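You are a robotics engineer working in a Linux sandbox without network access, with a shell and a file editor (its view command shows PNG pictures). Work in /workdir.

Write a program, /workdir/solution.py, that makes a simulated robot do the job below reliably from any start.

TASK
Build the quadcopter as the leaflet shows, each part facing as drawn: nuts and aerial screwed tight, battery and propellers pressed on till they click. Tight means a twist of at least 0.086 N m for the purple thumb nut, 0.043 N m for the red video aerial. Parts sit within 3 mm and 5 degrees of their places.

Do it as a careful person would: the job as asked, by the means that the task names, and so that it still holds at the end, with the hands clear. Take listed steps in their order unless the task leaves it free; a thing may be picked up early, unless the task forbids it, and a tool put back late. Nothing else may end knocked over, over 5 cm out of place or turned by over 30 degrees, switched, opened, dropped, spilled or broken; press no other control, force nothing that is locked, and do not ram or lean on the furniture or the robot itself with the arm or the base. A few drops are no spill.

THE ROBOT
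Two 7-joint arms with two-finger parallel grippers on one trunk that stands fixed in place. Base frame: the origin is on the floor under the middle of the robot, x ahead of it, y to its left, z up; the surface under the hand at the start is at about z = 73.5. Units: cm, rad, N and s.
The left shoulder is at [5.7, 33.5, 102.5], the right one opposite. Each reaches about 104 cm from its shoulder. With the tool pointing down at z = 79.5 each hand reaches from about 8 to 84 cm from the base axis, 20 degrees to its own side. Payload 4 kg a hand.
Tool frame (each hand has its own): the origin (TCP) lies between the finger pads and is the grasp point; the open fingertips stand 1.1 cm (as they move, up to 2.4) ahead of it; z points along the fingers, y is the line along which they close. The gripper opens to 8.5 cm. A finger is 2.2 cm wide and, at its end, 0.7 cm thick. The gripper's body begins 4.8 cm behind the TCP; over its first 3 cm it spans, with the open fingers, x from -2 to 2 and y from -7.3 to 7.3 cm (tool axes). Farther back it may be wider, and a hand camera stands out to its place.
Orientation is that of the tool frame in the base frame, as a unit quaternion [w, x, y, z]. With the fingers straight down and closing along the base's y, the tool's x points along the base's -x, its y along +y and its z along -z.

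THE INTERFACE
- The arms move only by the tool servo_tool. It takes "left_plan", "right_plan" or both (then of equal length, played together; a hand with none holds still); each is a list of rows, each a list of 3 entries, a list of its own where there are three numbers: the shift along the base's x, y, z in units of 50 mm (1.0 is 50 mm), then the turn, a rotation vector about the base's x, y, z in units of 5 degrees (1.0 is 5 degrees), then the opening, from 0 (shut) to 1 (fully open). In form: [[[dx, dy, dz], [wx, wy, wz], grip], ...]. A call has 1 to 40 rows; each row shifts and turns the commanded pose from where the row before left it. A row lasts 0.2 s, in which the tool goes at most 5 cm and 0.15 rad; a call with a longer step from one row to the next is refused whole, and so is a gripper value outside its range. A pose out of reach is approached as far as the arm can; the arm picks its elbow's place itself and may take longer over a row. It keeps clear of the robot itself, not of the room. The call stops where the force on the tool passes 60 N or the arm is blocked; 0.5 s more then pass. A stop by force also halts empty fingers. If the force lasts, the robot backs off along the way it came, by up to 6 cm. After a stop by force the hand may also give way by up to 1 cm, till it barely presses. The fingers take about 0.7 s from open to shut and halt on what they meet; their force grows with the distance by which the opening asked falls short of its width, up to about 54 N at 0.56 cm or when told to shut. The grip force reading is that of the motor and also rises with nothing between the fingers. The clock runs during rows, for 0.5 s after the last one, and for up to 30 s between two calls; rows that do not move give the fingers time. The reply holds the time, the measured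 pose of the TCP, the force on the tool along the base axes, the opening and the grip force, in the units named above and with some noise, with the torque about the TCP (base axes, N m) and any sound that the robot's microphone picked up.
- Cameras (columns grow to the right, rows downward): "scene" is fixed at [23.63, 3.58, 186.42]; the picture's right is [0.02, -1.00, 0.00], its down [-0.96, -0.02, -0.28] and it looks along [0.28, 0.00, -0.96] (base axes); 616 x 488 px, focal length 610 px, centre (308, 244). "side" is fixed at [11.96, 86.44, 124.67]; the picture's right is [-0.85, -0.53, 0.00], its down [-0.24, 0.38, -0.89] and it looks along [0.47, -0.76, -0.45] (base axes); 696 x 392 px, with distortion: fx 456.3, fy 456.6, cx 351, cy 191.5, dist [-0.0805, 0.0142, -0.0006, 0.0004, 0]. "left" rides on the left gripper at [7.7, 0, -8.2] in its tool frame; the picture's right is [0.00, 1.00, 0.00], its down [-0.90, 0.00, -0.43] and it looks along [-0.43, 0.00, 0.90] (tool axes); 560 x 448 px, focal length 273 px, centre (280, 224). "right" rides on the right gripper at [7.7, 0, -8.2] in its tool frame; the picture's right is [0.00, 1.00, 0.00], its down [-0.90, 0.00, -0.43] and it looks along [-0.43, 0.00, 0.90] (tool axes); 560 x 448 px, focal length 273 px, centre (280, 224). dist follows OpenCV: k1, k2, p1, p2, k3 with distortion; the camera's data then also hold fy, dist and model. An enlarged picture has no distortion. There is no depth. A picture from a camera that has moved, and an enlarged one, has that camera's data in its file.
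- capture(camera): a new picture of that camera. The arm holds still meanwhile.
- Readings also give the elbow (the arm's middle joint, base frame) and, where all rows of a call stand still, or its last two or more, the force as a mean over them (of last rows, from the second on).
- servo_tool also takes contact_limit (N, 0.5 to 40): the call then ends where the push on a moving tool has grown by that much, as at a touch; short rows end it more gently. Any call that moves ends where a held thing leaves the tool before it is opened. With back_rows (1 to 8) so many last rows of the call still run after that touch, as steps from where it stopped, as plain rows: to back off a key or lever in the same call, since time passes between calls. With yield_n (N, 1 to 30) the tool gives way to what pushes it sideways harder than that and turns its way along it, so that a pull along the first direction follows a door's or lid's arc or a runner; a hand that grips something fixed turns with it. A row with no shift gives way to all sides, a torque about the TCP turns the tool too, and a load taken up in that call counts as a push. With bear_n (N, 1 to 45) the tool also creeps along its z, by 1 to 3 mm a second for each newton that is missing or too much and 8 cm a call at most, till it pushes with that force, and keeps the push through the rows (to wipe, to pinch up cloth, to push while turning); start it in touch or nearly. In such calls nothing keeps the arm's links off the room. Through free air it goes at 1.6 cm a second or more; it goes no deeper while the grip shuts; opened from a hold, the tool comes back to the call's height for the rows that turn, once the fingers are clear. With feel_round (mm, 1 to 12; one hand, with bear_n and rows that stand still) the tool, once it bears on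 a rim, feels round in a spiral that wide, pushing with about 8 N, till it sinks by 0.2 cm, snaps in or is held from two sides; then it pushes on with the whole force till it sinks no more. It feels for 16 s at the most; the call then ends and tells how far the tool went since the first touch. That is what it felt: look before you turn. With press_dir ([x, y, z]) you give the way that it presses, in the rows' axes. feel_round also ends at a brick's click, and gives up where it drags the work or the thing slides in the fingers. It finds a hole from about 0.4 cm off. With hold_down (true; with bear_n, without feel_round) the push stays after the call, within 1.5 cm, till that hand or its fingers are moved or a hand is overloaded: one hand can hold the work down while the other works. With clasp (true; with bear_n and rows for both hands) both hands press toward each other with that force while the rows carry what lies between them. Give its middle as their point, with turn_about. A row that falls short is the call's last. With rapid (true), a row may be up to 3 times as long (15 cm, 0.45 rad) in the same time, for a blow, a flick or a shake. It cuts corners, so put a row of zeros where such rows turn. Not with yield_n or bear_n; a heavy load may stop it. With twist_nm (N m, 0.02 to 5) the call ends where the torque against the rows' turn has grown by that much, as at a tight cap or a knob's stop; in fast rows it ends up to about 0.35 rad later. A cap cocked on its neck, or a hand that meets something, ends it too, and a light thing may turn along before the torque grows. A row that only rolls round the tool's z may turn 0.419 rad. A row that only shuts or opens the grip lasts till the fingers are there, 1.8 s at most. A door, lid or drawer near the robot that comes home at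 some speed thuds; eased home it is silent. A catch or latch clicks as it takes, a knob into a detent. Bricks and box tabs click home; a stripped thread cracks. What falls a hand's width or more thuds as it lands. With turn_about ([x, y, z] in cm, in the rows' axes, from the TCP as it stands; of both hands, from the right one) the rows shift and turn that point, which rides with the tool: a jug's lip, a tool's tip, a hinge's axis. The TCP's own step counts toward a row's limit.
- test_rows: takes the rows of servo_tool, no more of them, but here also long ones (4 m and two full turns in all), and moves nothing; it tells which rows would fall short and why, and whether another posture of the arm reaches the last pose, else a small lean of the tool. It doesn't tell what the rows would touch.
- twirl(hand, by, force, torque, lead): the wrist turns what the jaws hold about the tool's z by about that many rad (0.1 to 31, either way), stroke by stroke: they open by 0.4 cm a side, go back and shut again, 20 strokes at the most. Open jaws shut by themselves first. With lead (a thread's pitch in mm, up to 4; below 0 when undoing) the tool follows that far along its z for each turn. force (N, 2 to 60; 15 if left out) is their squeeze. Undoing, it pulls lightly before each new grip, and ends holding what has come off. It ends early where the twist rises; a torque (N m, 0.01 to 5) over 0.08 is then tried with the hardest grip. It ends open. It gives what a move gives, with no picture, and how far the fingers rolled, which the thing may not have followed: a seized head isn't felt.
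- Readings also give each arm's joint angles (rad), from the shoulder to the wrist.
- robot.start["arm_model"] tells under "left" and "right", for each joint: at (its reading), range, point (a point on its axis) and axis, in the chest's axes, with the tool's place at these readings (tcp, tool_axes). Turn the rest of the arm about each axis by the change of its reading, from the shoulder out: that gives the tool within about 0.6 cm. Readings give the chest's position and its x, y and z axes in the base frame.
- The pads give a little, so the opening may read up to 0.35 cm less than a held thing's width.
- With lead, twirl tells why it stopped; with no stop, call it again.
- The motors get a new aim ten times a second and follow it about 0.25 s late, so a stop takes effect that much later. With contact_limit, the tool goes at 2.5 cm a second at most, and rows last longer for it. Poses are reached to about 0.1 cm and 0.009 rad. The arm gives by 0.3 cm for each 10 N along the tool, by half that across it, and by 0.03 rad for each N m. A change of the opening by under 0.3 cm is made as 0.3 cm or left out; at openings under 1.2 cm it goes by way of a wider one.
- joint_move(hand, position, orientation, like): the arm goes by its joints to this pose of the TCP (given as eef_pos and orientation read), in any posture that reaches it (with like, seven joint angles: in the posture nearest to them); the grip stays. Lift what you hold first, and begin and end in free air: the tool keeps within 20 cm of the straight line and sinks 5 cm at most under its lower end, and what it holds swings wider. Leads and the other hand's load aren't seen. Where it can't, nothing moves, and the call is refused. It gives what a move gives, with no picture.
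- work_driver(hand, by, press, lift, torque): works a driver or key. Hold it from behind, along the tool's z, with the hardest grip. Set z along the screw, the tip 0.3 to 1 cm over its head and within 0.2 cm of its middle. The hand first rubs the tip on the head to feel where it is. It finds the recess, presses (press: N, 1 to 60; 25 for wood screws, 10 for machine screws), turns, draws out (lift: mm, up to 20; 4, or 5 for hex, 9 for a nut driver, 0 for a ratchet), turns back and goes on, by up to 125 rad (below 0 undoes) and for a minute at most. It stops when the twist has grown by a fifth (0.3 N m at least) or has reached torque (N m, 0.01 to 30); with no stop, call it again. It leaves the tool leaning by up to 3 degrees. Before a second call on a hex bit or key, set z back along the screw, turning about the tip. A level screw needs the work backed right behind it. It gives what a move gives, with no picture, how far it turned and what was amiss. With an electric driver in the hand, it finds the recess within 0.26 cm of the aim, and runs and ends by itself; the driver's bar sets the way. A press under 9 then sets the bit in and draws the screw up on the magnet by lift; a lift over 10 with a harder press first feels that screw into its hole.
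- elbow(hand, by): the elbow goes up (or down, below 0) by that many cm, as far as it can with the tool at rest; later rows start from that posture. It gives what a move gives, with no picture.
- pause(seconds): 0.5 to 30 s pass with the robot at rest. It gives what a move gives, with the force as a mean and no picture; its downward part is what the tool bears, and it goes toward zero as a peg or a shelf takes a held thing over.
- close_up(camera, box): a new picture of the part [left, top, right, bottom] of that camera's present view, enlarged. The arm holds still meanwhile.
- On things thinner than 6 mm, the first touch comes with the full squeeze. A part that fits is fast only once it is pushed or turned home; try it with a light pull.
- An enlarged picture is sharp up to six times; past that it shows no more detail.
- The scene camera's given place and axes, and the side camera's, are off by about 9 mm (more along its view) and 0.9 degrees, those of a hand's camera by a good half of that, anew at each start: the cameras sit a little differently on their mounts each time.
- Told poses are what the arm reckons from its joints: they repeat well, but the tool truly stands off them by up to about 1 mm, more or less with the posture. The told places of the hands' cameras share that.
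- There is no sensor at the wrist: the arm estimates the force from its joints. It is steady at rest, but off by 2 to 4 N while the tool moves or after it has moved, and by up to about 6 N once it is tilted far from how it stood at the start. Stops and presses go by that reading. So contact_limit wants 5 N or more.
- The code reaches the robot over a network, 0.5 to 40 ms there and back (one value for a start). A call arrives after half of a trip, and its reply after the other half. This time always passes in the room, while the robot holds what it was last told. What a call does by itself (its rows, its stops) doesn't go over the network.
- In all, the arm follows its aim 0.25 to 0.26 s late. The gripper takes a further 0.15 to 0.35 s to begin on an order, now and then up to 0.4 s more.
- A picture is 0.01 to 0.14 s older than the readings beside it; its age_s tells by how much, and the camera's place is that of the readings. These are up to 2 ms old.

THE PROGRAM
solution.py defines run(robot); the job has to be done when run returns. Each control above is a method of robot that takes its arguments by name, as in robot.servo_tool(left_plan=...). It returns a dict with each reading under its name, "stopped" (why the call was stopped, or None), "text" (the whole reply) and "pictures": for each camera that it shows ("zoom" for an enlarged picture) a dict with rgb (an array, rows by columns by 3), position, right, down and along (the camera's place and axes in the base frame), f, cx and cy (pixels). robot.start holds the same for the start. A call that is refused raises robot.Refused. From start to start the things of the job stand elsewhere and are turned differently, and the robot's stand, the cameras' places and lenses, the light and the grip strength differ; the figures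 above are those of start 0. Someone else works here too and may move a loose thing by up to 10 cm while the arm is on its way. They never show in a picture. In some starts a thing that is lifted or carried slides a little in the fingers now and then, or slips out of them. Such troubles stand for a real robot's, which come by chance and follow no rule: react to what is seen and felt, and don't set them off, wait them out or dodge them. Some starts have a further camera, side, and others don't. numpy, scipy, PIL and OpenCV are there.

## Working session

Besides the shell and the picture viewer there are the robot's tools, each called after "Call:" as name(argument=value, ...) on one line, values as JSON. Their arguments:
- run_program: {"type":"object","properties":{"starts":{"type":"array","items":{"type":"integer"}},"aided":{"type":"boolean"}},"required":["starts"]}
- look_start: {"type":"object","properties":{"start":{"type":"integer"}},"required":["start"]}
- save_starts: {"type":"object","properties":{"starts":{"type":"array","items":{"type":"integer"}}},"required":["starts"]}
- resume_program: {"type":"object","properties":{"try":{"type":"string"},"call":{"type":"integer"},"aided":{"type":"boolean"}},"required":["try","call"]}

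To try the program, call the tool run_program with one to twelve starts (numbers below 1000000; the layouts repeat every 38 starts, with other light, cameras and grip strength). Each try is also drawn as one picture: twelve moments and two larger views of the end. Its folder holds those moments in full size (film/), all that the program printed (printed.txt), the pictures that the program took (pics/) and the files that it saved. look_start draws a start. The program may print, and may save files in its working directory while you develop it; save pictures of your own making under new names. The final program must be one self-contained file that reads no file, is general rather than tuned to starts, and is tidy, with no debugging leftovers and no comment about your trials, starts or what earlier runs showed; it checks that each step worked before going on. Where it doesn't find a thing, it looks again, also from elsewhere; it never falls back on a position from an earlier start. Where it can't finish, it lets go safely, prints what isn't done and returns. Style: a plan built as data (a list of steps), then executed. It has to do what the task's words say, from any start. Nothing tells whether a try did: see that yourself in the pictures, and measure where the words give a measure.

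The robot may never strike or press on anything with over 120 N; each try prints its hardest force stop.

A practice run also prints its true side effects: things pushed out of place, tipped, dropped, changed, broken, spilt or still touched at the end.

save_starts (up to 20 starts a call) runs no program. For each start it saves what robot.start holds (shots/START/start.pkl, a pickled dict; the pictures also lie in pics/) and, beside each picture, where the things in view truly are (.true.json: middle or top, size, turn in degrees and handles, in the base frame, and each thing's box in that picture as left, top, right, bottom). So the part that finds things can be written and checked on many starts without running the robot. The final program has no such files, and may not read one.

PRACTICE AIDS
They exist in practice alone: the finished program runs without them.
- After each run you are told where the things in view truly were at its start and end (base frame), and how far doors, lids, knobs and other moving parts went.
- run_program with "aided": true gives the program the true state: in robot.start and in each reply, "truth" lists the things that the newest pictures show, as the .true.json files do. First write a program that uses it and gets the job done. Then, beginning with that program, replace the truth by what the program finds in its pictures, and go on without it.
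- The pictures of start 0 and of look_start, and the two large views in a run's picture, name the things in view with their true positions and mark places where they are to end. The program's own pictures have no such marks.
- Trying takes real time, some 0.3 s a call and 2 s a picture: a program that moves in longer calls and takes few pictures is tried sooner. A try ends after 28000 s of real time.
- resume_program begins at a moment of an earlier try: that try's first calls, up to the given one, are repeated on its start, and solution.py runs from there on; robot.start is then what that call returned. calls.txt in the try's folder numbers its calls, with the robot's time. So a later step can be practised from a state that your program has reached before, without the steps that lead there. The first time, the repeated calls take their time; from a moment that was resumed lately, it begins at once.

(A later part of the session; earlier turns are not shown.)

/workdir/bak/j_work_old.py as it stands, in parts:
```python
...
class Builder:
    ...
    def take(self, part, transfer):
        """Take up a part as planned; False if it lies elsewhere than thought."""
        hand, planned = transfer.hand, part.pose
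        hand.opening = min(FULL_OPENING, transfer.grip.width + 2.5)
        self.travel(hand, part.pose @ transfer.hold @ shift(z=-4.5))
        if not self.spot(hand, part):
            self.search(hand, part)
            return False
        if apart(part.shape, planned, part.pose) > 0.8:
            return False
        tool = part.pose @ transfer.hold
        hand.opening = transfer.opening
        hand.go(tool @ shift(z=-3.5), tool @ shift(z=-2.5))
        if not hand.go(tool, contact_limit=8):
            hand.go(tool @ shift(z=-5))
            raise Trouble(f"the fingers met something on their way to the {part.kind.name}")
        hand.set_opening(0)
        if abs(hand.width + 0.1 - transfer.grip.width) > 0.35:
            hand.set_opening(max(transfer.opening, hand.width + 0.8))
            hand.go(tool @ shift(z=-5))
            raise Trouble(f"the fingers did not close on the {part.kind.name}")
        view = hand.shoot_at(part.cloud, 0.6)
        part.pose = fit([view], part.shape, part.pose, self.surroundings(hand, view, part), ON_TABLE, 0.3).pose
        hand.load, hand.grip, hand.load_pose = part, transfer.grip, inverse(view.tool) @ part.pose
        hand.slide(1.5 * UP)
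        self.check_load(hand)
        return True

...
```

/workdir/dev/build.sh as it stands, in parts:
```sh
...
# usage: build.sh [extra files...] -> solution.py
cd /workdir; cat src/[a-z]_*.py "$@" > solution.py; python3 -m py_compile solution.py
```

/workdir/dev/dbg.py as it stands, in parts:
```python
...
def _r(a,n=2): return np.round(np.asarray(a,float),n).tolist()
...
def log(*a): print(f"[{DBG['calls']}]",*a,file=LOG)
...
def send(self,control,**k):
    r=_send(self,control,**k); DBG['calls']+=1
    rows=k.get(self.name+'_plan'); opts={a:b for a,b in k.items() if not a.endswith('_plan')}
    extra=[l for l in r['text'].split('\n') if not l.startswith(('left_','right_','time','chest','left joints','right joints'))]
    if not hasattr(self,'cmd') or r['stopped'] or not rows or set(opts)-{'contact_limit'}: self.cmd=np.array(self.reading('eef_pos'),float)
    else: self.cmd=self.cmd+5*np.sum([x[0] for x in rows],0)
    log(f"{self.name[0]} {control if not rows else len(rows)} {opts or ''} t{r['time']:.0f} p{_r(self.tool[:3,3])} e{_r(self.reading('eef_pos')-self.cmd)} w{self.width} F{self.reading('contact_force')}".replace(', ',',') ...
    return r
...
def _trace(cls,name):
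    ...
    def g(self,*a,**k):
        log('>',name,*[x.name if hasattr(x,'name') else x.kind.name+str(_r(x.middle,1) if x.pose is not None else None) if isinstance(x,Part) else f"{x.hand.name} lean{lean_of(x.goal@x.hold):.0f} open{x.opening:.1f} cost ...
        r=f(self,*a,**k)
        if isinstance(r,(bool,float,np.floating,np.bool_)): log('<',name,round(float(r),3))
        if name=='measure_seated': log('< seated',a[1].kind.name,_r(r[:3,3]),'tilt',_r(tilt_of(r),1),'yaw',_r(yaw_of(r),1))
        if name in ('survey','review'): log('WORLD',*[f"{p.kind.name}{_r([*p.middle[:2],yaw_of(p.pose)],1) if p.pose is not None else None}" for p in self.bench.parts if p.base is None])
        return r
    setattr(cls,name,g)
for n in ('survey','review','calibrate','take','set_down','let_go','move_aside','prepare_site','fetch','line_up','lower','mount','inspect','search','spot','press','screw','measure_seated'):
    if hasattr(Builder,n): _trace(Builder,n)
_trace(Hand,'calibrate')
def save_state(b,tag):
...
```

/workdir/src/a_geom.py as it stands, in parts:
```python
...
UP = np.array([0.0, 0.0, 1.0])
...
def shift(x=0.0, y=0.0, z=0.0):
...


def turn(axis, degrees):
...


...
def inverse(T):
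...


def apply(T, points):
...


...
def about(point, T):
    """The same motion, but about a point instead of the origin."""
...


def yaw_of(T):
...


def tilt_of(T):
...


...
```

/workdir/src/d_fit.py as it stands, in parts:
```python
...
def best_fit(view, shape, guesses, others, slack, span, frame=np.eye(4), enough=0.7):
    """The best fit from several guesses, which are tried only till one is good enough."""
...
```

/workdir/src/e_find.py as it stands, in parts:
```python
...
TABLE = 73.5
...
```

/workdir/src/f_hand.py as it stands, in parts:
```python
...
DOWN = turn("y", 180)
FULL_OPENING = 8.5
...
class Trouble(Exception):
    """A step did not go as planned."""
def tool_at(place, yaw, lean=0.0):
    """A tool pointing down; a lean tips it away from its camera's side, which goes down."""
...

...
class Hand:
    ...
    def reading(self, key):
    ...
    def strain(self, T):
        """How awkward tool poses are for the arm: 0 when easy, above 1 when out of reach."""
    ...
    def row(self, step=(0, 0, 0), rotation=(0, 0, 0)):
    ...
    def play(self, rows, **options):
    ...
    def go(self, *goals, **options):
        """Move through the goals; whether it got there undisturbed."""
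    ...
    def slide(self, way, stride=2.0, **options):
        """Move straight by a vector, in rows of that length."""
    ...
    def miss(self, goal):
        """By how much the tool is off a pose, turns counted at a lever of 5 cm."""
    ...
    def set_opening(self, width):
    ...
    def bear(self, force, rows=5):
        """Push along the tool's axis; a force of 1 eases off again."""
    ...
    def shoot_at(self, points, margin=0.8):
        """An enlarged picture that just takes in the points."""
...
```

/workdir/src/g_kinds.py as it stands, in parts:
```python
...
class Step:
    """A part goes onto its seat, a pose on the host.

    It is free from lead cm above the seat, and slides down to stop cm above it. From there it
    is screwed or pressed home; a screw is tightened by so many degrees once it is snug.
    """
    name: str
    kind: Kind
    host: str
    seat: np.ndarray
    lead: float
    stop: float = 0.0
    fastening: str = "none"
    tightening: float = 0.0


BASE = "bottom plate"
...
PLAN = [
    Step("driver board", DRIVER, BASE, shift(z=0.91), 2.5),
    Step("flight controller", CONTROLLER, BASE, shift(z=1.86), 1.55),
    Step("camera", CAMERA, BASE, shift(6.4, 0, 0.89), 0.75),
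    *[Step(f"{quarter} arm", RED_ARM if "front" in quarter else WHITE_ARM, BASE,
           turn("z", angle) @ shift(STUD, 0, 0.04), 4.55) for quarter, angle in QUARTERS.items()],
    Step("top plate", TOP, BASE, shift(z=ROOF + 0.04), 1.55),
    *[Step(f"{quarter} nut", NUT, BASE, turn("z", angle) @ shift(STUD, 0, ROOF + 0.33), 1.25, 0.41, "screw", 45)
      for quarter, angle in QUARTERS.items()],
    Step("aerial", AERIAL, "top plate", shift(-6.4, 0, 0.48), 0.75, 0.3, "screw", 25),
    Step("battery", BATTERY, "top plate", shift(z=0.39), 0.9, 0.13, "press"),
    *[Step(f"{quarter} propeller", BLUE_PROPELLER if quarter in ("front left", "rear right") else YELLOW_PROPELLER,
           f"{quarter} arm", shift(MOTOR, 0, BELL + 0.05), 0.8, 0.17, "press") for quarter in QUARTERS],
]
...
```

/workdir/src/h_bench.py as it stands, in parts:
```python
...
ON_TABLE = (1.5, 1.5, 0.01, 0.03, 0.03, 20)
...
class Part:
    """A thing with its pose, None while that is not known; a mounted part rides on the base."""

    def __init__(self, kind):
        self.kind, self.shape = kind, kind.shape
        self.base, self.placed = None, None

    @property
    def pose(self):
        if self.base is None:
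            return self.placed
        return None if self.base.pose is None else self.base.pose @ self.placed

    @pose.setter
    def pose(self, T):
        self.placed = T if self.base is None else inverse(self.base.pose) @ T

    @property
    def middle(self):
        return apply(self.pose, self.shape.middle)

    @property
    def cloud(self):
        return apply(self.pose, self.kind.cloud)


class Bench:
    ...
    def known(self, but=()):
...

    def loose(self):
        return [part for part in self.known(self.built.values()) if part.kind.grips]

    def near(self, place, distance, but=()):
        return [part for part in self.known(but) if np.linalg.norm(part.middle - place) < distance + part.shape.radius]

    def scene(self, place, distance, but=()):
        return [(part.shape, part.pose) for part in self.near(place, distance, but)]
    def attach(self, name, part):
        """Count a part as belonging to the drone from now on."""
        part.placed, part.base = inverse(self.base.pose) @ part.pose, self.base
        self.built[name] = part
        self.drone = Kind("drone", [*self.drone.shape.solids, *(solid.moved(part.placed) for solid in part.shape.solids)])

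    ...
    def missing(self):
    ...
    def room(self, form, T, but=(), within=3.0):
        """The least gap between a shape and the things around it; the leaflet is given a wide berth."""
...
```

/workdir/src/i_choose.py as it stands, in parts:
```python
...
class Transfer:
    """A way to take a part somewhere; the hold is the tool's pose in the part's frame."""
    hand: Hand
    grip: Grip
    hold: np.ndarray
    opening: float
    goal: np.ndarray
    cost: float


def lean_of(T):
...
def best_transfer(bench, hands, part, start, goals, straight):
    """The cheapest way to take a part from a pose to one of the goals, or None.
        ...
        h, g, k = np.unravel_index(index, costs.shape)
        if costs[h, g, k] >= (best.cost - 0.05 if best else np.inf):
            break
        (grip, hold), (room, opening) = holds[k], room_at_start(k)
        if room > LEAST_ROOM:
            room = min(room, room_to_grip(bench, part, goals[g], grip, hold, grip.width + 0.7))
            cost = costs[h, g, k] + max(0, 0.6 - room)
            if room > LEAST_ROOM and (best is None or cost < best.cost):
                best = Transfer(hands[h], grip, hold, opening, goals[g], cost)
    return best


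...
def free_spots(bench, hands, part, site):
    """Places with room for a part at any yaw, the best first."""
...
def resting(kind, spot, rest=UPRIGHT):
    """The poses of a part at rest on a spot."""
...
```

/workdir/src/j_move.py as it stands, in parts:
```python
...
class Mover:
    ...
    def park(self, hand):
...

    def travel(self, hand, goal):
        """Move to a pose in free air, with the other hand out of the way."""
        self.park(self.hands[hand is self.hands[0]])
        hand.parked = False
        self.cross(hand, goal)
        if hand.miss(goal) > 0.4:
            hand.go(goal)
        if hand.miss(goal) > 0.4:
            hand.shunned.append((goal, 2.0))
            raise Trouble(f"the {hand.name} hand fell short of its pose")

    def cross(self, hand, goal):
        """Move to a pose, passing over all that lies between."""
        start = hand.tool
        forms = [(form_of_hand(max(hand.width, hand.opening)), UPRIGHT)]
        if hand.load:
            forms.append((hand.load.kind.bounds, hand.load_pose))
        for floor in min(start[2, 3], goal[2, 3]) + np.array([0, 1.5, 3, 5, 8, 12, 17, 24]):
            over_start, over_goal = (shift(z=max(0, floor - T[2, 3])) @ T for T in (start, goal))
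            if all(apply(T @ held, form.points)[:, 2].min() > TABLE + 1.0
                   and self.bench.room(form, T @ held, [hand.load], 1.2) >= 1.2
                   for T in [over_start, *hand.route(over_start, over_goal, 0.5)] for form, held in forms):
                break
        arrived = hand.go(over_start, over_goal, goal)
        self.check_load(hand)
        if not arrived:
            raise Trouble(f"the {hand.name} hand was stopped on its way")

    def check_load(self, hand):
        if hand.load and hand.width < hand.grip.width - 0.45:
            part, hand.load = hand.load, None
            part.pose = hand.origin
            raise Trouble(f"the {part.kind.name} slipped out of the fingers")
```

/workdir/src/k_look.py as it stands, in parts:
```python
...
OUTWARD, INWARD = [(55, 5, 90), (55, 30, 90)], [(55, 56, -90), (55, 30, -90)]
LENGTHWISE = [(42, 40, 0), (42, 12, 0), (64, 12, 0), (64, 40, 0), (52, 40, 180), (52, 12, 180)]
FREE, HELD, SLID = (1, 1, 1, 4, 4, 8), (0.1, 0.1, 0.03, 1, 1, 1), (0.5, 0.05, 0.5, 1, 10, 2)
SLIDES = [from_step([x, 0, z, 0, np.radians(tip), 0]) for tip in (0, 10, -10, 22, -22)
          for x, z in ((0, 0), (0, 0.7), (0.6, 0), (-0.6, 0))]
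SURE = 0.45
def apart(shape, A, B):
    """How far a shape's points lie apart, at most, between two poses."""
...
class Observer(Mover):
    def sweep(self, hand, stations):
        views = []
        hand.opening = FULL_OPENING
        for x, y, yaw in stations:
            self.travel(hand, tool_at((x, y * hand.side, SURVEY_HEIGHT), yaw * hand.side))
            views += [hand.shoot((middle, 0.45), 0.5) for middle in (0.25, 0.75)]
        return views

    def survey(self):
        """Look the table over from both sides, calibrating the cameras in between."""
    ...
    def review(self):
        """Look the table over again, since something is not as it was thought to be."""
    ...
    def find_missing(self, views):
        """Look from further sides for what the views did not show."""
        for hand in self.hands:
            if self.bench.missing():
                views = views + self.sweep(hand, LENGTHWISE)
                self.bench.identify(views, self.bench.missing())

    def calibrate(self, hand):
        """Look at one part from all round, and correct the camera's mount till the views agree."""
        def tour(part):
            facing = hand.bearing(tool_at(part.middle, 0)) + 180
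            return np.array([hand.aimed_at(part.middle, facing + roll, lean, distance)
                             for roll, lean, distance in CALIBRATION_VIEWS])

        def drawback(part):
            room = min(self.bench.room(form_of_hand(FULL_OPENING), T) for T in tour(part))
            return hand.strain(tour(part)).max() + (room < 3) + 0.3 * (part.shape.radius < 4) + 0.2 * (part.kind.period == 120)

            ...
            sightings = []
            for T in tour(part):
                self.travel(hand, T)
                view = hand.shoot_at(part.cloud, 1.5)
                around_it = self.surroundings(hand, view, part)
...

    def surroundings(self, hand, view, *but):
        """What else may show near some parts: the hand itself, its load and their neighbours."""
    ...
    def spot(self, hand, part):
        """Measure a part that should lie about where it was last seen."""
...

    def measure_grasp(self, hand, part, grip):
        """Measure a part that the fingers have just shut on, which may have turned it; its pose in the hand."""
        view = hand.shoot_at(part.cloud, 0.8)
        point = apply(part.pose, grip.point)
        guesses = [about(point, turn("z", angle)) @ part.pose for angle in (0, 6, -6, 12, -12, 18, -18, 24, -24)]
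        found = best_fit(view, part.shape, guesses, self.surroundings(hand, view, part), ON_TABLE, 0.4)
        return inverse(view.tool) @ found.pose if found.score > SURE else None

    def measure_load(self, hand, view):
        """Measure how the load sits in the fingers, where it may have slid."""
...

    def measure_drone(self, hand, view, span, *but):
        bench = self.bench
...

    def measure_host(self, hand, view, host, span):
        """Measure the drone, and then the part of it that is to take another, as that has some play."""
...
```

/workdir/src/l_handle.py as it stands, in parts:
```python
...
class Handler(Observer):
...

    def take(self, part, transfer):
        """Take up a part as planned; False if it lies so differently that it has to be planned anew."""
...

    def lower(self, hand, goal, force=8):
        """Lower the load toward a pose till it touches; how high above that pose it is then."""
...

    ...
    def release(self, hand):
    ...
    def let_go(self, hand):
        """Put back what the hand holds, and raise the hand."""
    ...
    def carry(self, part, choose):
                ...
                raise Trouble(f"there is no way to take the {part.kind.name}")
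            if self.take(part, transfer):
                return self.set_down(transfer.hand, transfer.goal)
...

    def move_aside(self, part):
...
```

```bash
cd /workdir; python3 - <<'EOF'
def sub(f,a,b,cnt=1):
    s=open(f).read(); assert a in s,(f,a); open(f,'w').write(s.replace(a,b,cnt))
sub('src/g_kinds.py','''    is screwed or pressed home; a screw is tightened by so many degrees once it is snug.
''','''    is screwed or pressed home. Once snug, a screw is tightened by a turn under a push (N).
''')
sub('src/g_kinds.py','''    tightening: float = 0.0
''','''    tightening: float = 0.0
    push: float = 0.0
''')
sub('src/g_kinds.py','0.41, "screw", 45)','0.41, "screw", 56, 15)')
sub('src/g_kinds.py','shift(-6.4, 0, 0.48), 0.75, 0.3, "screw", 25)','shift(-6.4, 0, 0.52), 0.7, 0.2, "screw", 16, 7)')
sub('src/g_kinds.py','shift(z=0.39), 0.9, 0.13','shift(z=0.38), 0.9, 0.13')
sub('src/g_kinds.py','BELL + 0.05), 0.8, 0.17','BELL + 0.07), 0.8, 0.14')
sub('src/j_move.py','''    def travel(self, hand, goal):
        """Move to a pose in free air, with the other hand out of the way."""
        self.park(self.hands[hand is self.hands[0]])
        hand.parked = False
        self.cross(hand, goal)
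        if hand.miss(goal) > 0.4:
''','''    def head_for(self, hand, goal):
        """Move to a pose in free air, or as near as the arm can, with the other hand out of the way."""
        self.park(self.hands[hand is self.hands[0]])
        hand.parked = False
        self.cross(hand, goal)

    def travel(self, hand, goal):
        self.head_for(hand, goal)
        if hand.miss(goal) > 0.4:
''')
sub('src/k_look.py','self.travel(hand, tool_at((x, y * hand.side','self.head_for(hand, tool_at((x, y * hand.side')
sub('src/k_look.py','''                self.travel(hand, T)
                view = hand.shoot_at(part.cloud, 1.5)''','''                self.head_for(hand, T)
                view = hand.shoot_at(part.cloud, 1.5)''')
sub('src/k_look.py','LENGTHWISE = [(42, 40, 0), (42, 12, 0), (64, 12, 0), (64, 40, 0), (52, 40, 180), (52, 12, 180)]','ASLANT = [(42, 30, 40), (42, 5, 30), (62, 5, 30), (64, 30, 45), (60, 42, 180), (56, 12, 165)]')
sub('src/k_look.py','self.sweep(hand, LENGTHWISE)','self.sweep(hand, ASLANT)')
sub('src/k_look.py','def measure_drone(self, hand, view, span, *but):','def measure_drone(self, hand, view, span):')
sub('src/k_look.py','''    def measure_grasp(self, hand, part, grip):
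        """Measure a part that the fingers have just shut on, which may have turned it; its pose in the hand."""
        view = hand.shoot_at(part.cloud, 0.8)
        point = apply(part.pose, grip.point)
        guesses = [about(point, turn("z", angle)) @ part.pose for angle in (0, 6, -6, 12, -12, 18, -18, 24, -24)]
        found = best_fit(view, part.shape, guesses, self.surroundings(hand, view, part), ON_TABLE, 0.4)
''','''    def measure_grasp(self, hand, part, grip):
        """Measure a part that the fingers have just shut on, which may have turned it; its pose in the hand."""
        view = hand.shoot_at(part.cloud, 0.8)
        point = apply(part.pose, grip.point)
        guesses = [about(point, turn("z", angle)) @ part.pose for angle in (0, 6, -6, 12, -12, 18, -18, 24, -24)]
        slack = ON_TABLE if part.base is None else LOOSELY_SEATED
        found = best_fit(view, part.shape, guesses, self.surroundings(hand, view, part), slack, 0.4, enough=0.6)
''')
sub('src/k_look.py','''SLIDES = ''','''LOOSELY_SEATED, THREADED = (0.1, 0.1, 0.4, 3, 3, 5), (0.04, 0.04, 0.4, 0.7, 0.7, 1)
SLIDES = ''')
sub('src/h_bench.py','''    def loose(self):
        return [part for part in self.known(self.built.values()) if part.kind.grips]
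''','''    def loose(self):
        return [part for part in self.known([self.base]) if part.kind.grips and part.base is None]

    def perched(self):
        """The part that is on the drone but not yet mounted, if any."""
        return next((part for part in self.parts if part.base and part not in self.built.values()), None)
''')
sub('src/h_bench.py','''        part.placed, part.base = inverse(self.base.pose) @ part.pose, self.base
        self.built[name] = part
''','''        self.built[name] = part
''')
sub('src/h_bench.py','''    @property
    def middle(self):
        return apply(self.pose, self.shape.middle)
''','''    def ride_on(self, base):
        T, self.base = self.pose, base
        self.pose = T

    @property
    def middle(self):
        return apply(self.pose, self.shape.middle)
''')
s=open('src/l_handle.py').read()
a=s.index('    def take('); b=s.index('    def lower(')
s=s[:a]+'''    def approach(self, part, transfer):
        transfer.hand.opening = min(FULL_OPENING, transfer.grip.width + 2.5)
        self.travel(transfer.hand, part.pose @ transfer.hold @ shift(z=-4.5))

    def grasp(self, part, transfer):
        hand, grip = transfer.hand, transfer.grip
        tool, load_pose = part.pose @ transfer.hold, None
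        hand.opening = transfer.opening
        hand.go(tool @ shift(z=-3.5), tool @ shift(z=-2.5))
        if hand.go(tool, contact_limit=8):
            hand.set_opening(0)
            if abs(hand.width + 0.1 - grip.width) < 0.35:
                load_pose = self.measure_grasp(hand, part, grip)
        if load_pose is None:
            hand.shunned.append((tool, 0.9))
            hand.set_opening(max(transfer.opening, hand.width))
            hand.go(tool @ shift(z=-5))
            raise Trouble(f"the fingers did not get hold of the {part.kind.name}")
        part.pose = hand.tool @ load_pose
        hand.load, hand.grip, hand.load_pose, hand.origin = part, grip, load_pose, part.pose

    def take(self, part, transfer):
        """Take up a part as planned; False if it lies so differently that it has to be planned anew."""
        hand, planned = transfer.hand, part.pose
        self.approach(part, transfer)
        self.spot(hand, part)
        if not part.kind.period:
            part.pose = part.pose @ turn("z", yaw_of(inverse(part.pose) @ planned))
        if apart(part.shape, planned, part.pose) > 0.8:
            return False
        self.grasp(part, transfer)
        hand.slide(1.5 * UP)
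        self.check_load(hand)
        return True

'''+s[b:]
open('src/l_handle.py','w').write(s)
EOF
cat > src/m_build.py <<'EOF'
# ----------------------------------------------------------------------------
# Building: mounting one part after the other.
# ----------------------------------------------------------------------------

PITCH = 0.7
SNUG, TIGHT, AMPLE = 0.05, 0.12, 0.25
NUDGES = [(0, 0), (0, 0), (0.12, 0), (-0.06, 0.1), (-0.06, -0.1)]


class Mounting:
    """One step of the plan, done with a part that the hand has taken."""

    def __init__(self, handler, step, transfer):
        self.handler, self.step, self.hand = handler, step, transfer.hand
        self.part, self.host = transfer.part, handler.bench.built[step.host]
        self.seat_on_host = inverse(self.host.pose) @ transfer.goal

    @property
    def seat(self):
        return self.host.pose @ self.seat_on_host

    def insert(self):
        """Lower the load over its pins, trying again a little aside if it lands on top of them."""
        hand, step = self.hand, self.step
        self.handler.travel(hand, shift(z=step.lead + 1.0) @ self.seat @ inverse(hand.load_pose))
        for nudge in NUDGES:
            height = self.handler.lower(hand, self.line_up(shift(*nudge)))
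            if height < step.stop + 0.25:
                self.part.pose = hand.tool @ hand.load_pose
                self.part.ride_on(self.handler.bench.base)
                return
            hand.slide((step.lead + 0.6 - height) * UP)
        raise Trouble(f"the {step.name} does not go down onto its seat")

    def line_up(self, nudge):
        """Bring the load just over its seat, by pictures that show both; the pose to lower it to."""
        hand, part = self.hand, self.part
        for attempt in range(4):
            view = hand.shoot_at(np.r_[self.host.cloud, apply(hand.tool @ hand.load_pose, part.shape.points)], 0.3)
            self.handler.measure_load(hand, view)
            self.handler.measure_host(hand, view, self.host, 0.3 if attempt else 1.0)
            goal = self.seat @ nudge
            if not part.kind.period:
                goal = goal @ turn("z", yaw_of(inverse(goal) @ part.pose))
            off = inverse(goal) @ part.pose
            if attempt and np.linalg.norm(off[:2, 3]) < 0.07 and abs(yaw_of(off)) < 0.7:
                break
            hand.go(shift(z=self.step.lead + 0.35) @ goal @ inverse(hand.load_pose))
            self.handler.check_load(hand)
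        return goal

    def screw(self):
        """Twirl the load down till it is snug, with the fingers centred anew between spells, and tighten it."""
        hand, part = self.hand, self.part
        grip_height = hand.tool[2, 3] - part.pose[2, 3]
        hand.load = None
        for _ in range(8):
            reply = hand.send("twirl", hand=hand.name, by=13, force=15, torque=SNUG, lead=PITCH)
            hand.opening = max(hand.width, hand.grip.width + 0.7)
            height = self.measure()[2, 3]
            starts = np.array([tool_at(apply(self.seat, (0, 0, max(0, height) + grip_height)), yaw_of(hand.tool @ DOWN) + back)
                               for back in (0, 45, 90)])
            hand.go(starts[np.argmin(np.maximum(hand.strain(starts), hand.strain(starts @ turn("z", self.step.tightening))))])
            if reply["stopped"] and height < 0.22 and self.tighten() > TIGHT:
                return
        raise Trouble(f"the {self.step.name} does not screw tight")

    def tighten(self):
        """Turn on with the hardest grip, pushing so that the drone does not turn along; the twist reached (N m)."""
        hand, twists, reached = self.hand, [], 0.0
        hand.set_opening(0)
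        hand.bear(self.step.push)
        while len(twists) < 8 and reached < AMPLE:
            hand.play([hand.row(rotation=-np.radians(self.step.tightening / 8) * UP)], bear_n=self.step.push)
            twists.append(hand.reading("wrist_torque")[2])
            reached = max(reached, sum(twists[-3:]) / 3)
        hand.bear(1)
        hand.set_opening(hand.grip.width + 0.7)
        return reached

    def press(self):
        """Press the load down, harder and harder, till it clicks."""
        hand = self.hand
        for force in (20, 33, 45, 45):
            if not hand.clicked:
                hand.bear(force)
        for _ in range(3):
            if not hand.clicked:
                hand.slide(-0.25 * UP)
        hand.bear(1, 8)

    def measure(self):
        """Measure the part on the drone; its pose as seen from its seat."""
        hand, part, step = self.hand, self.part, self.step
        view = hand.shoot_at(np.r_[self.host.cloud, part.cloud], 0.3)
        self.handler.measure_host(hand, view, self.host, 0.8)
        guesses = [shift(z=z) @ self.seat for z in np.arange(0, step.stop + step.lead, 0.3)]
        slack = THREADED if step.fastening == "screw" else LOOSELY_SEATED
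        found = best_fit(view, part.shape, guesses, self.handler.surroundings(hand, view, part), slack, 0.4, enough=0.6)
        if found.score < SURE:
            part.ride_on(None)
            raise Trouble(f"the {step.name} is not on its seat")
        part.pose = found.pose
        return inverse(self.seat) @ found.pose

    def sits_right(self):
        off = self.measure()
        return np.linalg.norm(off[:3, 3]) < 0.25 and tilt_of(off) < 4 and (abs(yaw_of(off)) < 4 or not self.part.kind.period)

    def finish(self):
        """Fasten the part, let go of it and check it."""
        hand, step = self.hand, self.step
        if step.fastening == "screw":
            self.screw()
        if step.fastening == "press":
            self.press()
        self.handler.release(hand)
        if not self.sits_right():
            raise Trouble(f"the {step.name} does not sit right")
        if step.fastening == "press" and not hand.clicked:
            raise Trouble(f"the {step.name} did not click")
        self.part.pose = self.seat
        self.handler.bench.attach(step.name, self.part)


class Builder(Handler):
    def seats(self, step):
        return [self.bench.built[step.host].pose @ step.seat @ turn("z", spin) for spin in step.kind.spins]

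    def fetch(self, step):
        """Take up a part for a step, first setting it down elsewhere if it can't go straight to its seat."""
        bench = self.bench
        for _ in range(8):
            parts = [part for part in bench.loose() if part.kind is step.kind]
            if not parts:
                raise Trouble(f"the {step.kind.name} was not found")
            options = [best_transfer(bench, self.hands, part, part.pose, self.seats(step), True) for part in parts]
            if not any(options):
                self.move_aside(parts[0])
                continue
            transfer = min(filter(None, options), key=lambda option: option.cost)
            if self.take(transfer):
                return transfer
        raise Trouble(f"no {step.kind.name} could be taken up")

    def mount(self, step):
        if self.bench.base.pose is None:
            raise Trouble(f"the {BASE} was not found")
        if self.bench.perched():
            return self.mend(step, self.bench.perched())
        mounting = Mounting(self, step, self.fetch(step))
        mounting.hand.clicked = False
        mounting.insert()
        mounting.finish()

    def mend(self, step, part):
        """Go on with a part that was left on the drone unfinished."""
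        seat = min(self.seats(step), key=lambda seat: apart(part.shape, seat, part.pose))
        transfer = best_transfer(self.bench, self.hands, part, seat, [seat], True)
        if transfer is None:
            raise Trouble(f"the {step.name} can't be reached")
        mounting = Mounting(self, step, transfer)
        self.approach(transfer)
        sits_right = mounting.sits_right()
        self.grasp(transfer)
        transfer.hand.origin = None
        if step.fastening == "none" and not sits_right:
            part.ride_on(None)
            transfer.hand.slide((step.lead + 0.5) * UP)
            mounting.insert()
        mounting.finish()

    def recover(self):
        for hand in self.hands:
            self.let_go(hand)
        self.review()


EOF
python3 - <<'EOF'
def sub(f,a,b,cnt=1):
    s=open(f).read(); assert a in s,(f,a); open(f,'w').write(s.replace(a,b,cnt))
import os; os.chdir('/workdir')
sub('src/i_choose.py','''    hand: Hand
    grip: Grip''','''    part: Part
    hand: Hand
    grip: Grip''')
sub('src/i_choose.py','Transfer(hands[h], grip','Transfer(part, hands[h], grip')
sub('src/l_handle.py','''    def approach(self, part, transfer):
        transfer.hand.opening = min(FULL_OPENING, transfer.grip.width + 2.5)
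        self.travel(transfer.hand, part.pose @ transfer.hold @ shift(z=-4.5))

    def grasp(self, part, transfer):
        hand, grip = transfer.hand, transfer.grip
''','''    def approach(self, transfer):
        transfer.hand.opening = min(FULL_OPENING, transfer.grip.width + 2.5)
        self.travel(transfer.hand, transfer.part.pose @ transfer.hold @ shift(z=-4.5))

    def grasp(self, transfer):
        part, hand, grip = transfer.part, transfer.hand, transfer.grip
''')
sub('src/l_handle.py','''    def take(self, part, transfer):''','''    def take(self, transfer):''')
sub('src/l_handle.py','''        hand, planned = transfer.hand, part.pose
        self.approach(part, transfer)''','''        part, hand, planned = transfer.part, transfer.hand, transfer.part.pose
        self.approach(transfer)''')
sub('src/l_handle.py','self.grasp(part, transfer)','self.grasp(transfer)')
sub('src/l_handle.py','if self.take(part, transfer):','if self.take(transfer):')
sub('src/l_handle.py','''        part, hand.load = hand.load, None
        part.pose = hand.tool @ hand.load_pose
        hand.set_opening(hand.grip.width + 0.7)
        hand.slide''','''        if hand.load:
            hand.load.pose, hand.load = hand.tool @ hand.load_pose, None
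            hand.set_opening(hand.grip.width + 0.7)
        hand.slide''')
sub('src/l_handle.py','''        if hand.load:
            hand.slide(1.5 * UP)
            self.travel(hand, shift(z=1.5) @ hand.origin @ inverse(hand.load_pose))
            self.lower(hand, hand.origin, 6)
            self.release(hand)
''','''        if hand.load and hand.load.base is None:
            hand.slide(1.5 * UP)
            self.check_load(hand)
            goal = best_berth(self.bench, hand, self.site)
            self.head_for(hand, shift(z=1.5) @ goal @ inverse(hand.load_pose))
            self.lower(hand, goal, 6)
        if hand.load:
            self.release(hand)
''')
sub('src/m_build.py','''        transfer.hand.origin = None
''','')
s=open('src/i_choose.py').read()
s=s.rstrip('\n')+'''


def best_berth(bench, hand, site):
    """Where to put a load down again: where it came from, if that was on the table, or else on a free spot."""
    part = hand.load
    if apply(hand.origin, part.shape.points)[:, 2].min() < TABLE + 0.3 and bench.room(part.shape, hand.origin, [part]) > 0.3:
        return hand.origin
    goals = [T for spot in free_spots(bench, [hand], part, site)[:4] for T in resting(part.kind, spot)]
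    return min(goals, key=lambda T: hand.strain(T @ inverse(hand.load_pose)), default=hand.origin)


'''
open('src/i_choose.py','w').write(s)
s=open('dev/dbg.py').read()
s=s.replace("""for n in ('survey','review','calibrate','take','set_down','let_go','move_aside','prepare_site','fetch','line_up','lower','mount','inspect','search','spot','press','screw','measure_seated'):
    if hasattr(Builder,n): _trace(Builder,n)""","""for n in ('survey','review','calibrate','take','set_down','let_go','move_aside','prepare_site','lower','mount','mend','search'):
    if hasattr(Builder,n): _trace(Builder,n)
for n in ('line_up','screw','tighten','press','measure'): _trace(Mounting,n)""")
s=s.replace("if name=='measure_seated': log('< seated',a[1].kind.name,","if name=='measure': log('< seated',self.step.name,")
s=s.replace('''f"{x.hand.name} lean{lean_of(x.goal@x.hold):.0f}''','''f"{x.part.kind.name}{_r(x.part.middle,1)} {x.hand.name} lean{lean_of(x.part.pose@x.hold):.0f}/{lean_of(x.goal@x.hold):.0f}''')
s=s.replace('''F{self.reading('contact_force')}"''','''F{self.reading('contact_force')}{' T'+str(self.reading('wrist_torque')[2]) if 'bear_n' in k else ''}"''')
open('dev/dbg.py','w').write(s)
EOF
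cat > dev/x1.py <<'EOF'
def run(robot):
    b=Builder(robot)
    try:
        b.survey(); save_state(b,'surveyed')
        if b.bench.missing(): print('missing',[p.kind.name for p in b.bench.missing()])
        attempt(b.prepare_site); log('site',_r(b.site,1)); save_state(b,'site')
        for step in PLAN:
            attempt(b.mount,step); save_state(b,step.name)
        for h in b.hands: b.park(h)
        print('DONE')
    except Exception: print(traceback.format_exc(limit=-1)[-300:]); log(traceback.format_exc())
EOF
dev/build.sh dev/dbg.py dev/x1.py; nproc; free -g | head -2; df -h /workdir | tail -1
```

```text
2
               total        used        free      shared  buff/cache   available
Mem:               3           0           3           0           0           3
/dev/vda        252G  2.4G   79G   3% /
```

Call:
run_program(starts=[0,1,2,3])

```text
start 0: the program ran to its end; ended at 1968 s after 832 calls; force stops 0; side effects: none; picture: runs/024_start0/film.png
truly, at the start (base frame, cm): drone bottom plate middle [61.5, -3.2, 76.2], turned -95.0 degrees; blue motor driver board middle [43.8, 8.5, 74.1], turned 43.0 degrees; purple flight controller middle [44.7, -13.0, 74.1], turned 179.0 degrees; small drone camera middle [43.8, -5.0, 74.8], turned -30.0 degrees; drone top plate middle [52.3, 39.5, 74.1], turned -50.0 degrees; red motor arm middle [56.1, 9.8, 76.0], turned -51.0 degrees; red motor arm middle [67.6, 8.4, 76.0], turned -177.0 degrees; white motor arm middle [79.9, 35.4, 76.0], turned 51.0 degrees; white motor arm middle [59.0, 22.4, 76.0], turned -5.0 degrees; purple thumb nut middle [39.8, 34.3, 74.4], turned -135.0 degrees; purple thumb nut middle [49.4, 26.7, 74.4], turned -142.0 degrees; purple thumb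 nut middle [67.6, 52.0, 74.4], turned -59.0 degrees; purple thumb nut middle [46.1, 20.9, 74.4], turned -92.0 degrees; red video aerial middle [48.0, 46.7, 74.3], turned -57.0 degrees; grey flight battery middle [77.0, -5.1, 75.0], turned 29.0 degrees; yellow propeller middle [46.3, -26.8, 74.6], turned 5.0 degrees
truly, at the end (base frame, cm): drone bottom plate middle [54.2, -1.4, 76.2], turned -76.0 degrees; blue motor driver board middle [55.1, -1.1, 75.0], turned -76.0 degrees; purple flight controller middle [54.3, -1.4, 76.0], turned -76.0 degrees; small drone camera middle [47.6, -3.1, 75.7], turned -75.0 degrees; drone top plate middle [54.2, -1.4, 78.0], turned -76.0 degrees; red motor arm middle [49.8, -9.2, 76.0], turned -119.0 degrees; red motor arm middle [46.5, 3.2, 76.0], turned 151.0 degrees; white motor arm middle [58.8, 6.5, 76.0], turned 61.0 degrees; white motor arm middle [62.1, -5.9, 76.0], turned -29.0 degrees; purple thumb nut middle [56.8, 2.8, 78.6], turned -153.0 degrees; purple thumb nut middle [51.9, -5.5, 78.6], turned -167.0 degrees; purple thumb nut middle [58.5, -3.8, 78.6], turned -91.0 degrees; purple thumb nut middle [50.2, 1.1, 78.6], turned -108.0 degrees; red video aerial middle [60.5, 0.2, 81.5], turned -118.0 degrees; grey flight battery middle [54.3, -1.4, 79.3], turned -76.0 degrees; yellow propeller middle [44.7, 5.6, 78.8], turned 33.0 degrees
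trouble: 205 the white arm slipped out of the fingers
trouble: 293 the top plate slipped out of the fingers
trouble: 477 the drone is not where it was
trouble: 548 the aerial slipped out of the fingers
trouble: 629 the fingers did not get hold of the battery
trouble: 664 the battery slipped out of the fingers
DONE

start 1: the program ran to its end; ended at 1437 s after 496 calls; force stops 0; side effects: none; picture: runs/024_start1/film.png
truly, at the start (base frame, cm): drone bottom plate middle [56.3, -1.7, 76.2], turned 3.0 degrees; blue motor driver board middle [56.0, 15.3, 74.1], turned -79.0 degrees; purple flight controller middle [76.0, 9.5, 74.1], turned -152.0 degrees; small drone camera middle [46.7, -1.1, 74.8], turned 156.0 degrees; drone top plate middle [50.1, 48.9, 74.1], turned 22.0 degrees; red motor arm middle [40.8, 20.7, 76.0], turned -52.0 degrees; red motor arm middle [51.6, 26.9, 76.0], turned 86.0 degrees; white motor arm middle [70.0, 3.1, 76.0], turned 180.0 degrees; white motor arm middle [61.4, 29.3, 76.0], turned -63.0 degrees; purple thumb nut middle [71.2, 40.3, 74.4], turned -115.0 degrees; purple thumb nut middle [71.2, 15.7, 74.4], turned -130.0 degrees; purple thumb nut middle [39.3, 40.7, 74.4], turned -10.0 degrees; purple thumb nut middle [44.1, 35.8, 74.4], turned 18.0 degrees; red video aerial middle [79.2, -3.9, 74.3], turned -8.0 degrees; grey flight battery middle [76.5, -15.1, 75.0], turned 38.0 degrees; yellow propeller middle [45.9, -19.0, 74.6], turned -66.0 degrees
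truly, at the end (base frame, cm): drone bottom plate middle [54.4, -3.4, 76.2], turned -1.0 degrees; blue motor driver board middle [54.4, -2.5, 75.0], turned -1.0 degrees; purple flight controller middle [54.4, -3.3, 76.0], turned -1.0 degrees; small drone camera middle [54.3, -10.3, 75.7], turned -1.0 degrees; drone top plate middle [54.4, -3.4, 78.0], turned -1.0 degrees; red motor arm middle [60.7, -9.8, 76.0], turned -46.0 degrees; red motor arm middle [47.9, -9.6, 76.0], turned -135.0 degrees; white motor arm middle [48.1, 3.2, 76.0], turned 136.0 degrees; white motor arm middle [60.9, 3.0, 76.0], turned 45.0 degrees; purple thumb nut middle [51.0, -6.6, 78.6], turned -154.0 degrees; purple thumb nut middle [51.1, 0.2, 78.6], turned -159.0 degrees; purple thumb nut middle [57.9, 0.1, 78.6], turned -45.0 degrees; purple thumb nut middle [57.7, -6.7, 78.6], turned -3.0 degrees; red video aerial middle [79.2, -3.9, 74.3], turned -8.0 degrees; grey flight battery middle [76.5, -15.1, 75.0], turned 38.0 degrees; yellow propeller middle [62.1, -52.7, 74.6], turned -60.0 degrees
trouble: 392 there is no way to take the aerial
trouble: 418 there is no way to take the aerial
trouble: 444 there is no way to take the aerial
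trouble: 470 there is no way to take the aerial
trouble: 496 there is no way to take the aerial
Traceback (most recent call last):
  File "solution.py", line 1930, in attempt
    raise RuntimeError('gave up')
RuntimeError: gave up

start 2: the program ran to its end; ended at 1689 s after 638 calls; force stops 0; side effects: none; picture: runs/024_start2/film.png
truly, at the start (base frame, cm): drone bottom plate middle [66.7, -12.9, 76.2], turned -101.0 degrees; blue motor driver board middle [49.9, 24.6, 74.1], turned -53.0 degrees; purple flight controller middle [56.2, 0.9, 74.1], turned 7.0 degrees; small drone camera middle [53.7, -17.2, 74.8], turned -12.0 degrees; drone top plate middle [55.1, 40.0, 74.1], turned -38.0 degrees; red motor arm middle [60.4, 21.6, 76.0], turned 17.0 degrees; red motor arm middle [44.8, 7.3, 76.0], turned -36.0 degrees; white motor arm middle [75.8, 2.2, 76.0], turned -63.0 degrees; white motor arm middle [62.0, 10.3, 76.0], turned 7.0 degrees; purple thumb nut middle [77.1, 15.9, 74.4], turned 126.0 degrees; purple thumb nut middle [82.0, 28.7, 74.4], turned 123.0 degrees; purple thumb nut middle [40.3, 14.5, 74.4], turned -159.0 degrees; purple thumb nut middle [86.5, 24.2, 74.4], turned -24.0 degrees; red video aerial middle [71.1, 27.3, 74.3], turned 133.0 degrees; grey flight battery middle [75.4, -28.3, 75.0], turned -60.0 degrees; yellow propeller middle [39.6, -18.9, 74.6], turned 139.0 degrees
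truly, at the end (base frame, cm): drone bottom plate middle [52.8, -3.4, 76.2], turned -117.0 degrees; blue motor driver board middle [53.7, -3.8, 75.0], turned -117.0 degrees; purple flight controller middle [52.9, -3.5, 76.0], turned -117.0 degrees; small drone camera middle [46.6, -0.3, 75.7], turned -116.0 degrees; drone top plate middle [52.8, -3.4, 78.0], turned -117.0 degrees; red motor arm middle [50.0, 5.1, 76.0], turned 110.0 degrees; red motor arm middle [44.4, -6.4, 76.0], turned -160.0 degrees; white motor arm middle [61.5, -0.5, 76.0], turned 21.0 degrees; white motor arm middle [55.8, -12.0, 76.0], turned -70.0 degrees; purple thumb nut middle [54.4, -8.0, 78.6], turned 111.0 degrees; purple thumb nut middle [51.4, 1.1, 78.6], turned 98.0 degrees; purple thumb nut middle [48.3, -4.9, 78.6], turned -171.0 degrees; purple thumb nut middle [57.5, -1.9, 78.6], turned -42.0 degrees; red video aerial middle [58.6, -6.3, 81.5], turned 129.0 degrees; grey flight battery middle [52.9, -3.4, 79.3], turned -117.0 degrees; yellow propeller middle [55.5, -14.9, 78.8], turned 170.0 degrees
DONE

start 3: the program ran to its end; ended at 1537 s after 566 calls; force stops 0; side effects: none; picture: runs/024_start3/film.png
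truly, at the start (base frame, cm): drone bottom plate middle [59.1, -7.6, 76.2], turned 92.0 degrees; blue motor driver board middle [72.7, -10.0, 74.1], turned 1.0 degrees; purple flight controller middle [47.3, 6.2, 74.1], turned -69.0 degrees; small drone camera middle [62.2, 15.0, 74.8], turned -176.0 degrees; drone top plate middle [55.3, 42.7, 74.1], turned -81.0 degrees; red motor arm middle [41.3, 18.2, 76.0], turned -5.0 degrees; red motor arm middle [61.4, 23.8, 76.0], turned 75.0 degrees; white motor arm middle [51.3, 15.9, 76.0], turned 94.0 degrees; white motor arm middle [68.2, 11.3, 76.0], turned 74.0 degrees; purple thumb nut middle [45.4, 33.0, 74.4], turned -74.0 degrees; purple thumb nut middle [43.7, 12.5, 74.4], turned 119.0 degrees; purple thumb nut middle [82.1, 19.2, 74.4], turned 68.0 degrees; purple thumb nut middle [75.0, 30.2, 74.4], turned -165.0 degrees; red video aerial middle [75.1, 37.3, 74.3], turned 143.0 degrees; grey flight battery middle [43.6, -11.3, 75.0], turned 83.0 degrees; yellow propeller middle [46.3, -27.4, 74.6], turned -69.0 degrees
truly, at the end (base frame, cm): drone bottom plate middle [52.3, -5.8, 76.2], turned 84.0 degrees; blue motor driver board middle [51.4, -5.7, 75.0], turned 84.0 degrees; purple flight controller middle [52.2, -5.8, 76.0], turned 84.0 degrees; small drone camera middle [59.2, -6.6, 75.7], turned 84.0 degrees; drone top plate middle [52.3, -5.8, 78.0], turned 84.0 degrees; red motor arm middle [57.9, -12.8, 76.0], turned -49.0 degrees; red motor arm middle [59.1, 0.0, 76.0], turned 41.0 degrees; white motor arm middle [46.5, 1.2, 76.0], turned 129.0 degrees; white motor arm middle [45.2, -11.6, 76.0], turned -139.0 degrees; purple thumb nut middle [55.2, -9.5, 78.6], turned -107.0 degrees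; purple thumb nut middle [55.9, -2.8, 78.6], turned 91.0 degrees; purple thumb nut middle [48.4, -8.8, 78.6], turned 39.0 degrees; purple thumb nut middle [49.2, -2.1, 78.6], turned 154.0 degrees; red video aerial middle [45.8, -5.1, 81.5], turned -153.0 degrees; grey flight battery middle [52.2, -5.8, 79.3], turned 84.0 degrees; yellow propeller middle [61.2, -16.5, 78.8], turned -50.0 degrees
DONE
```

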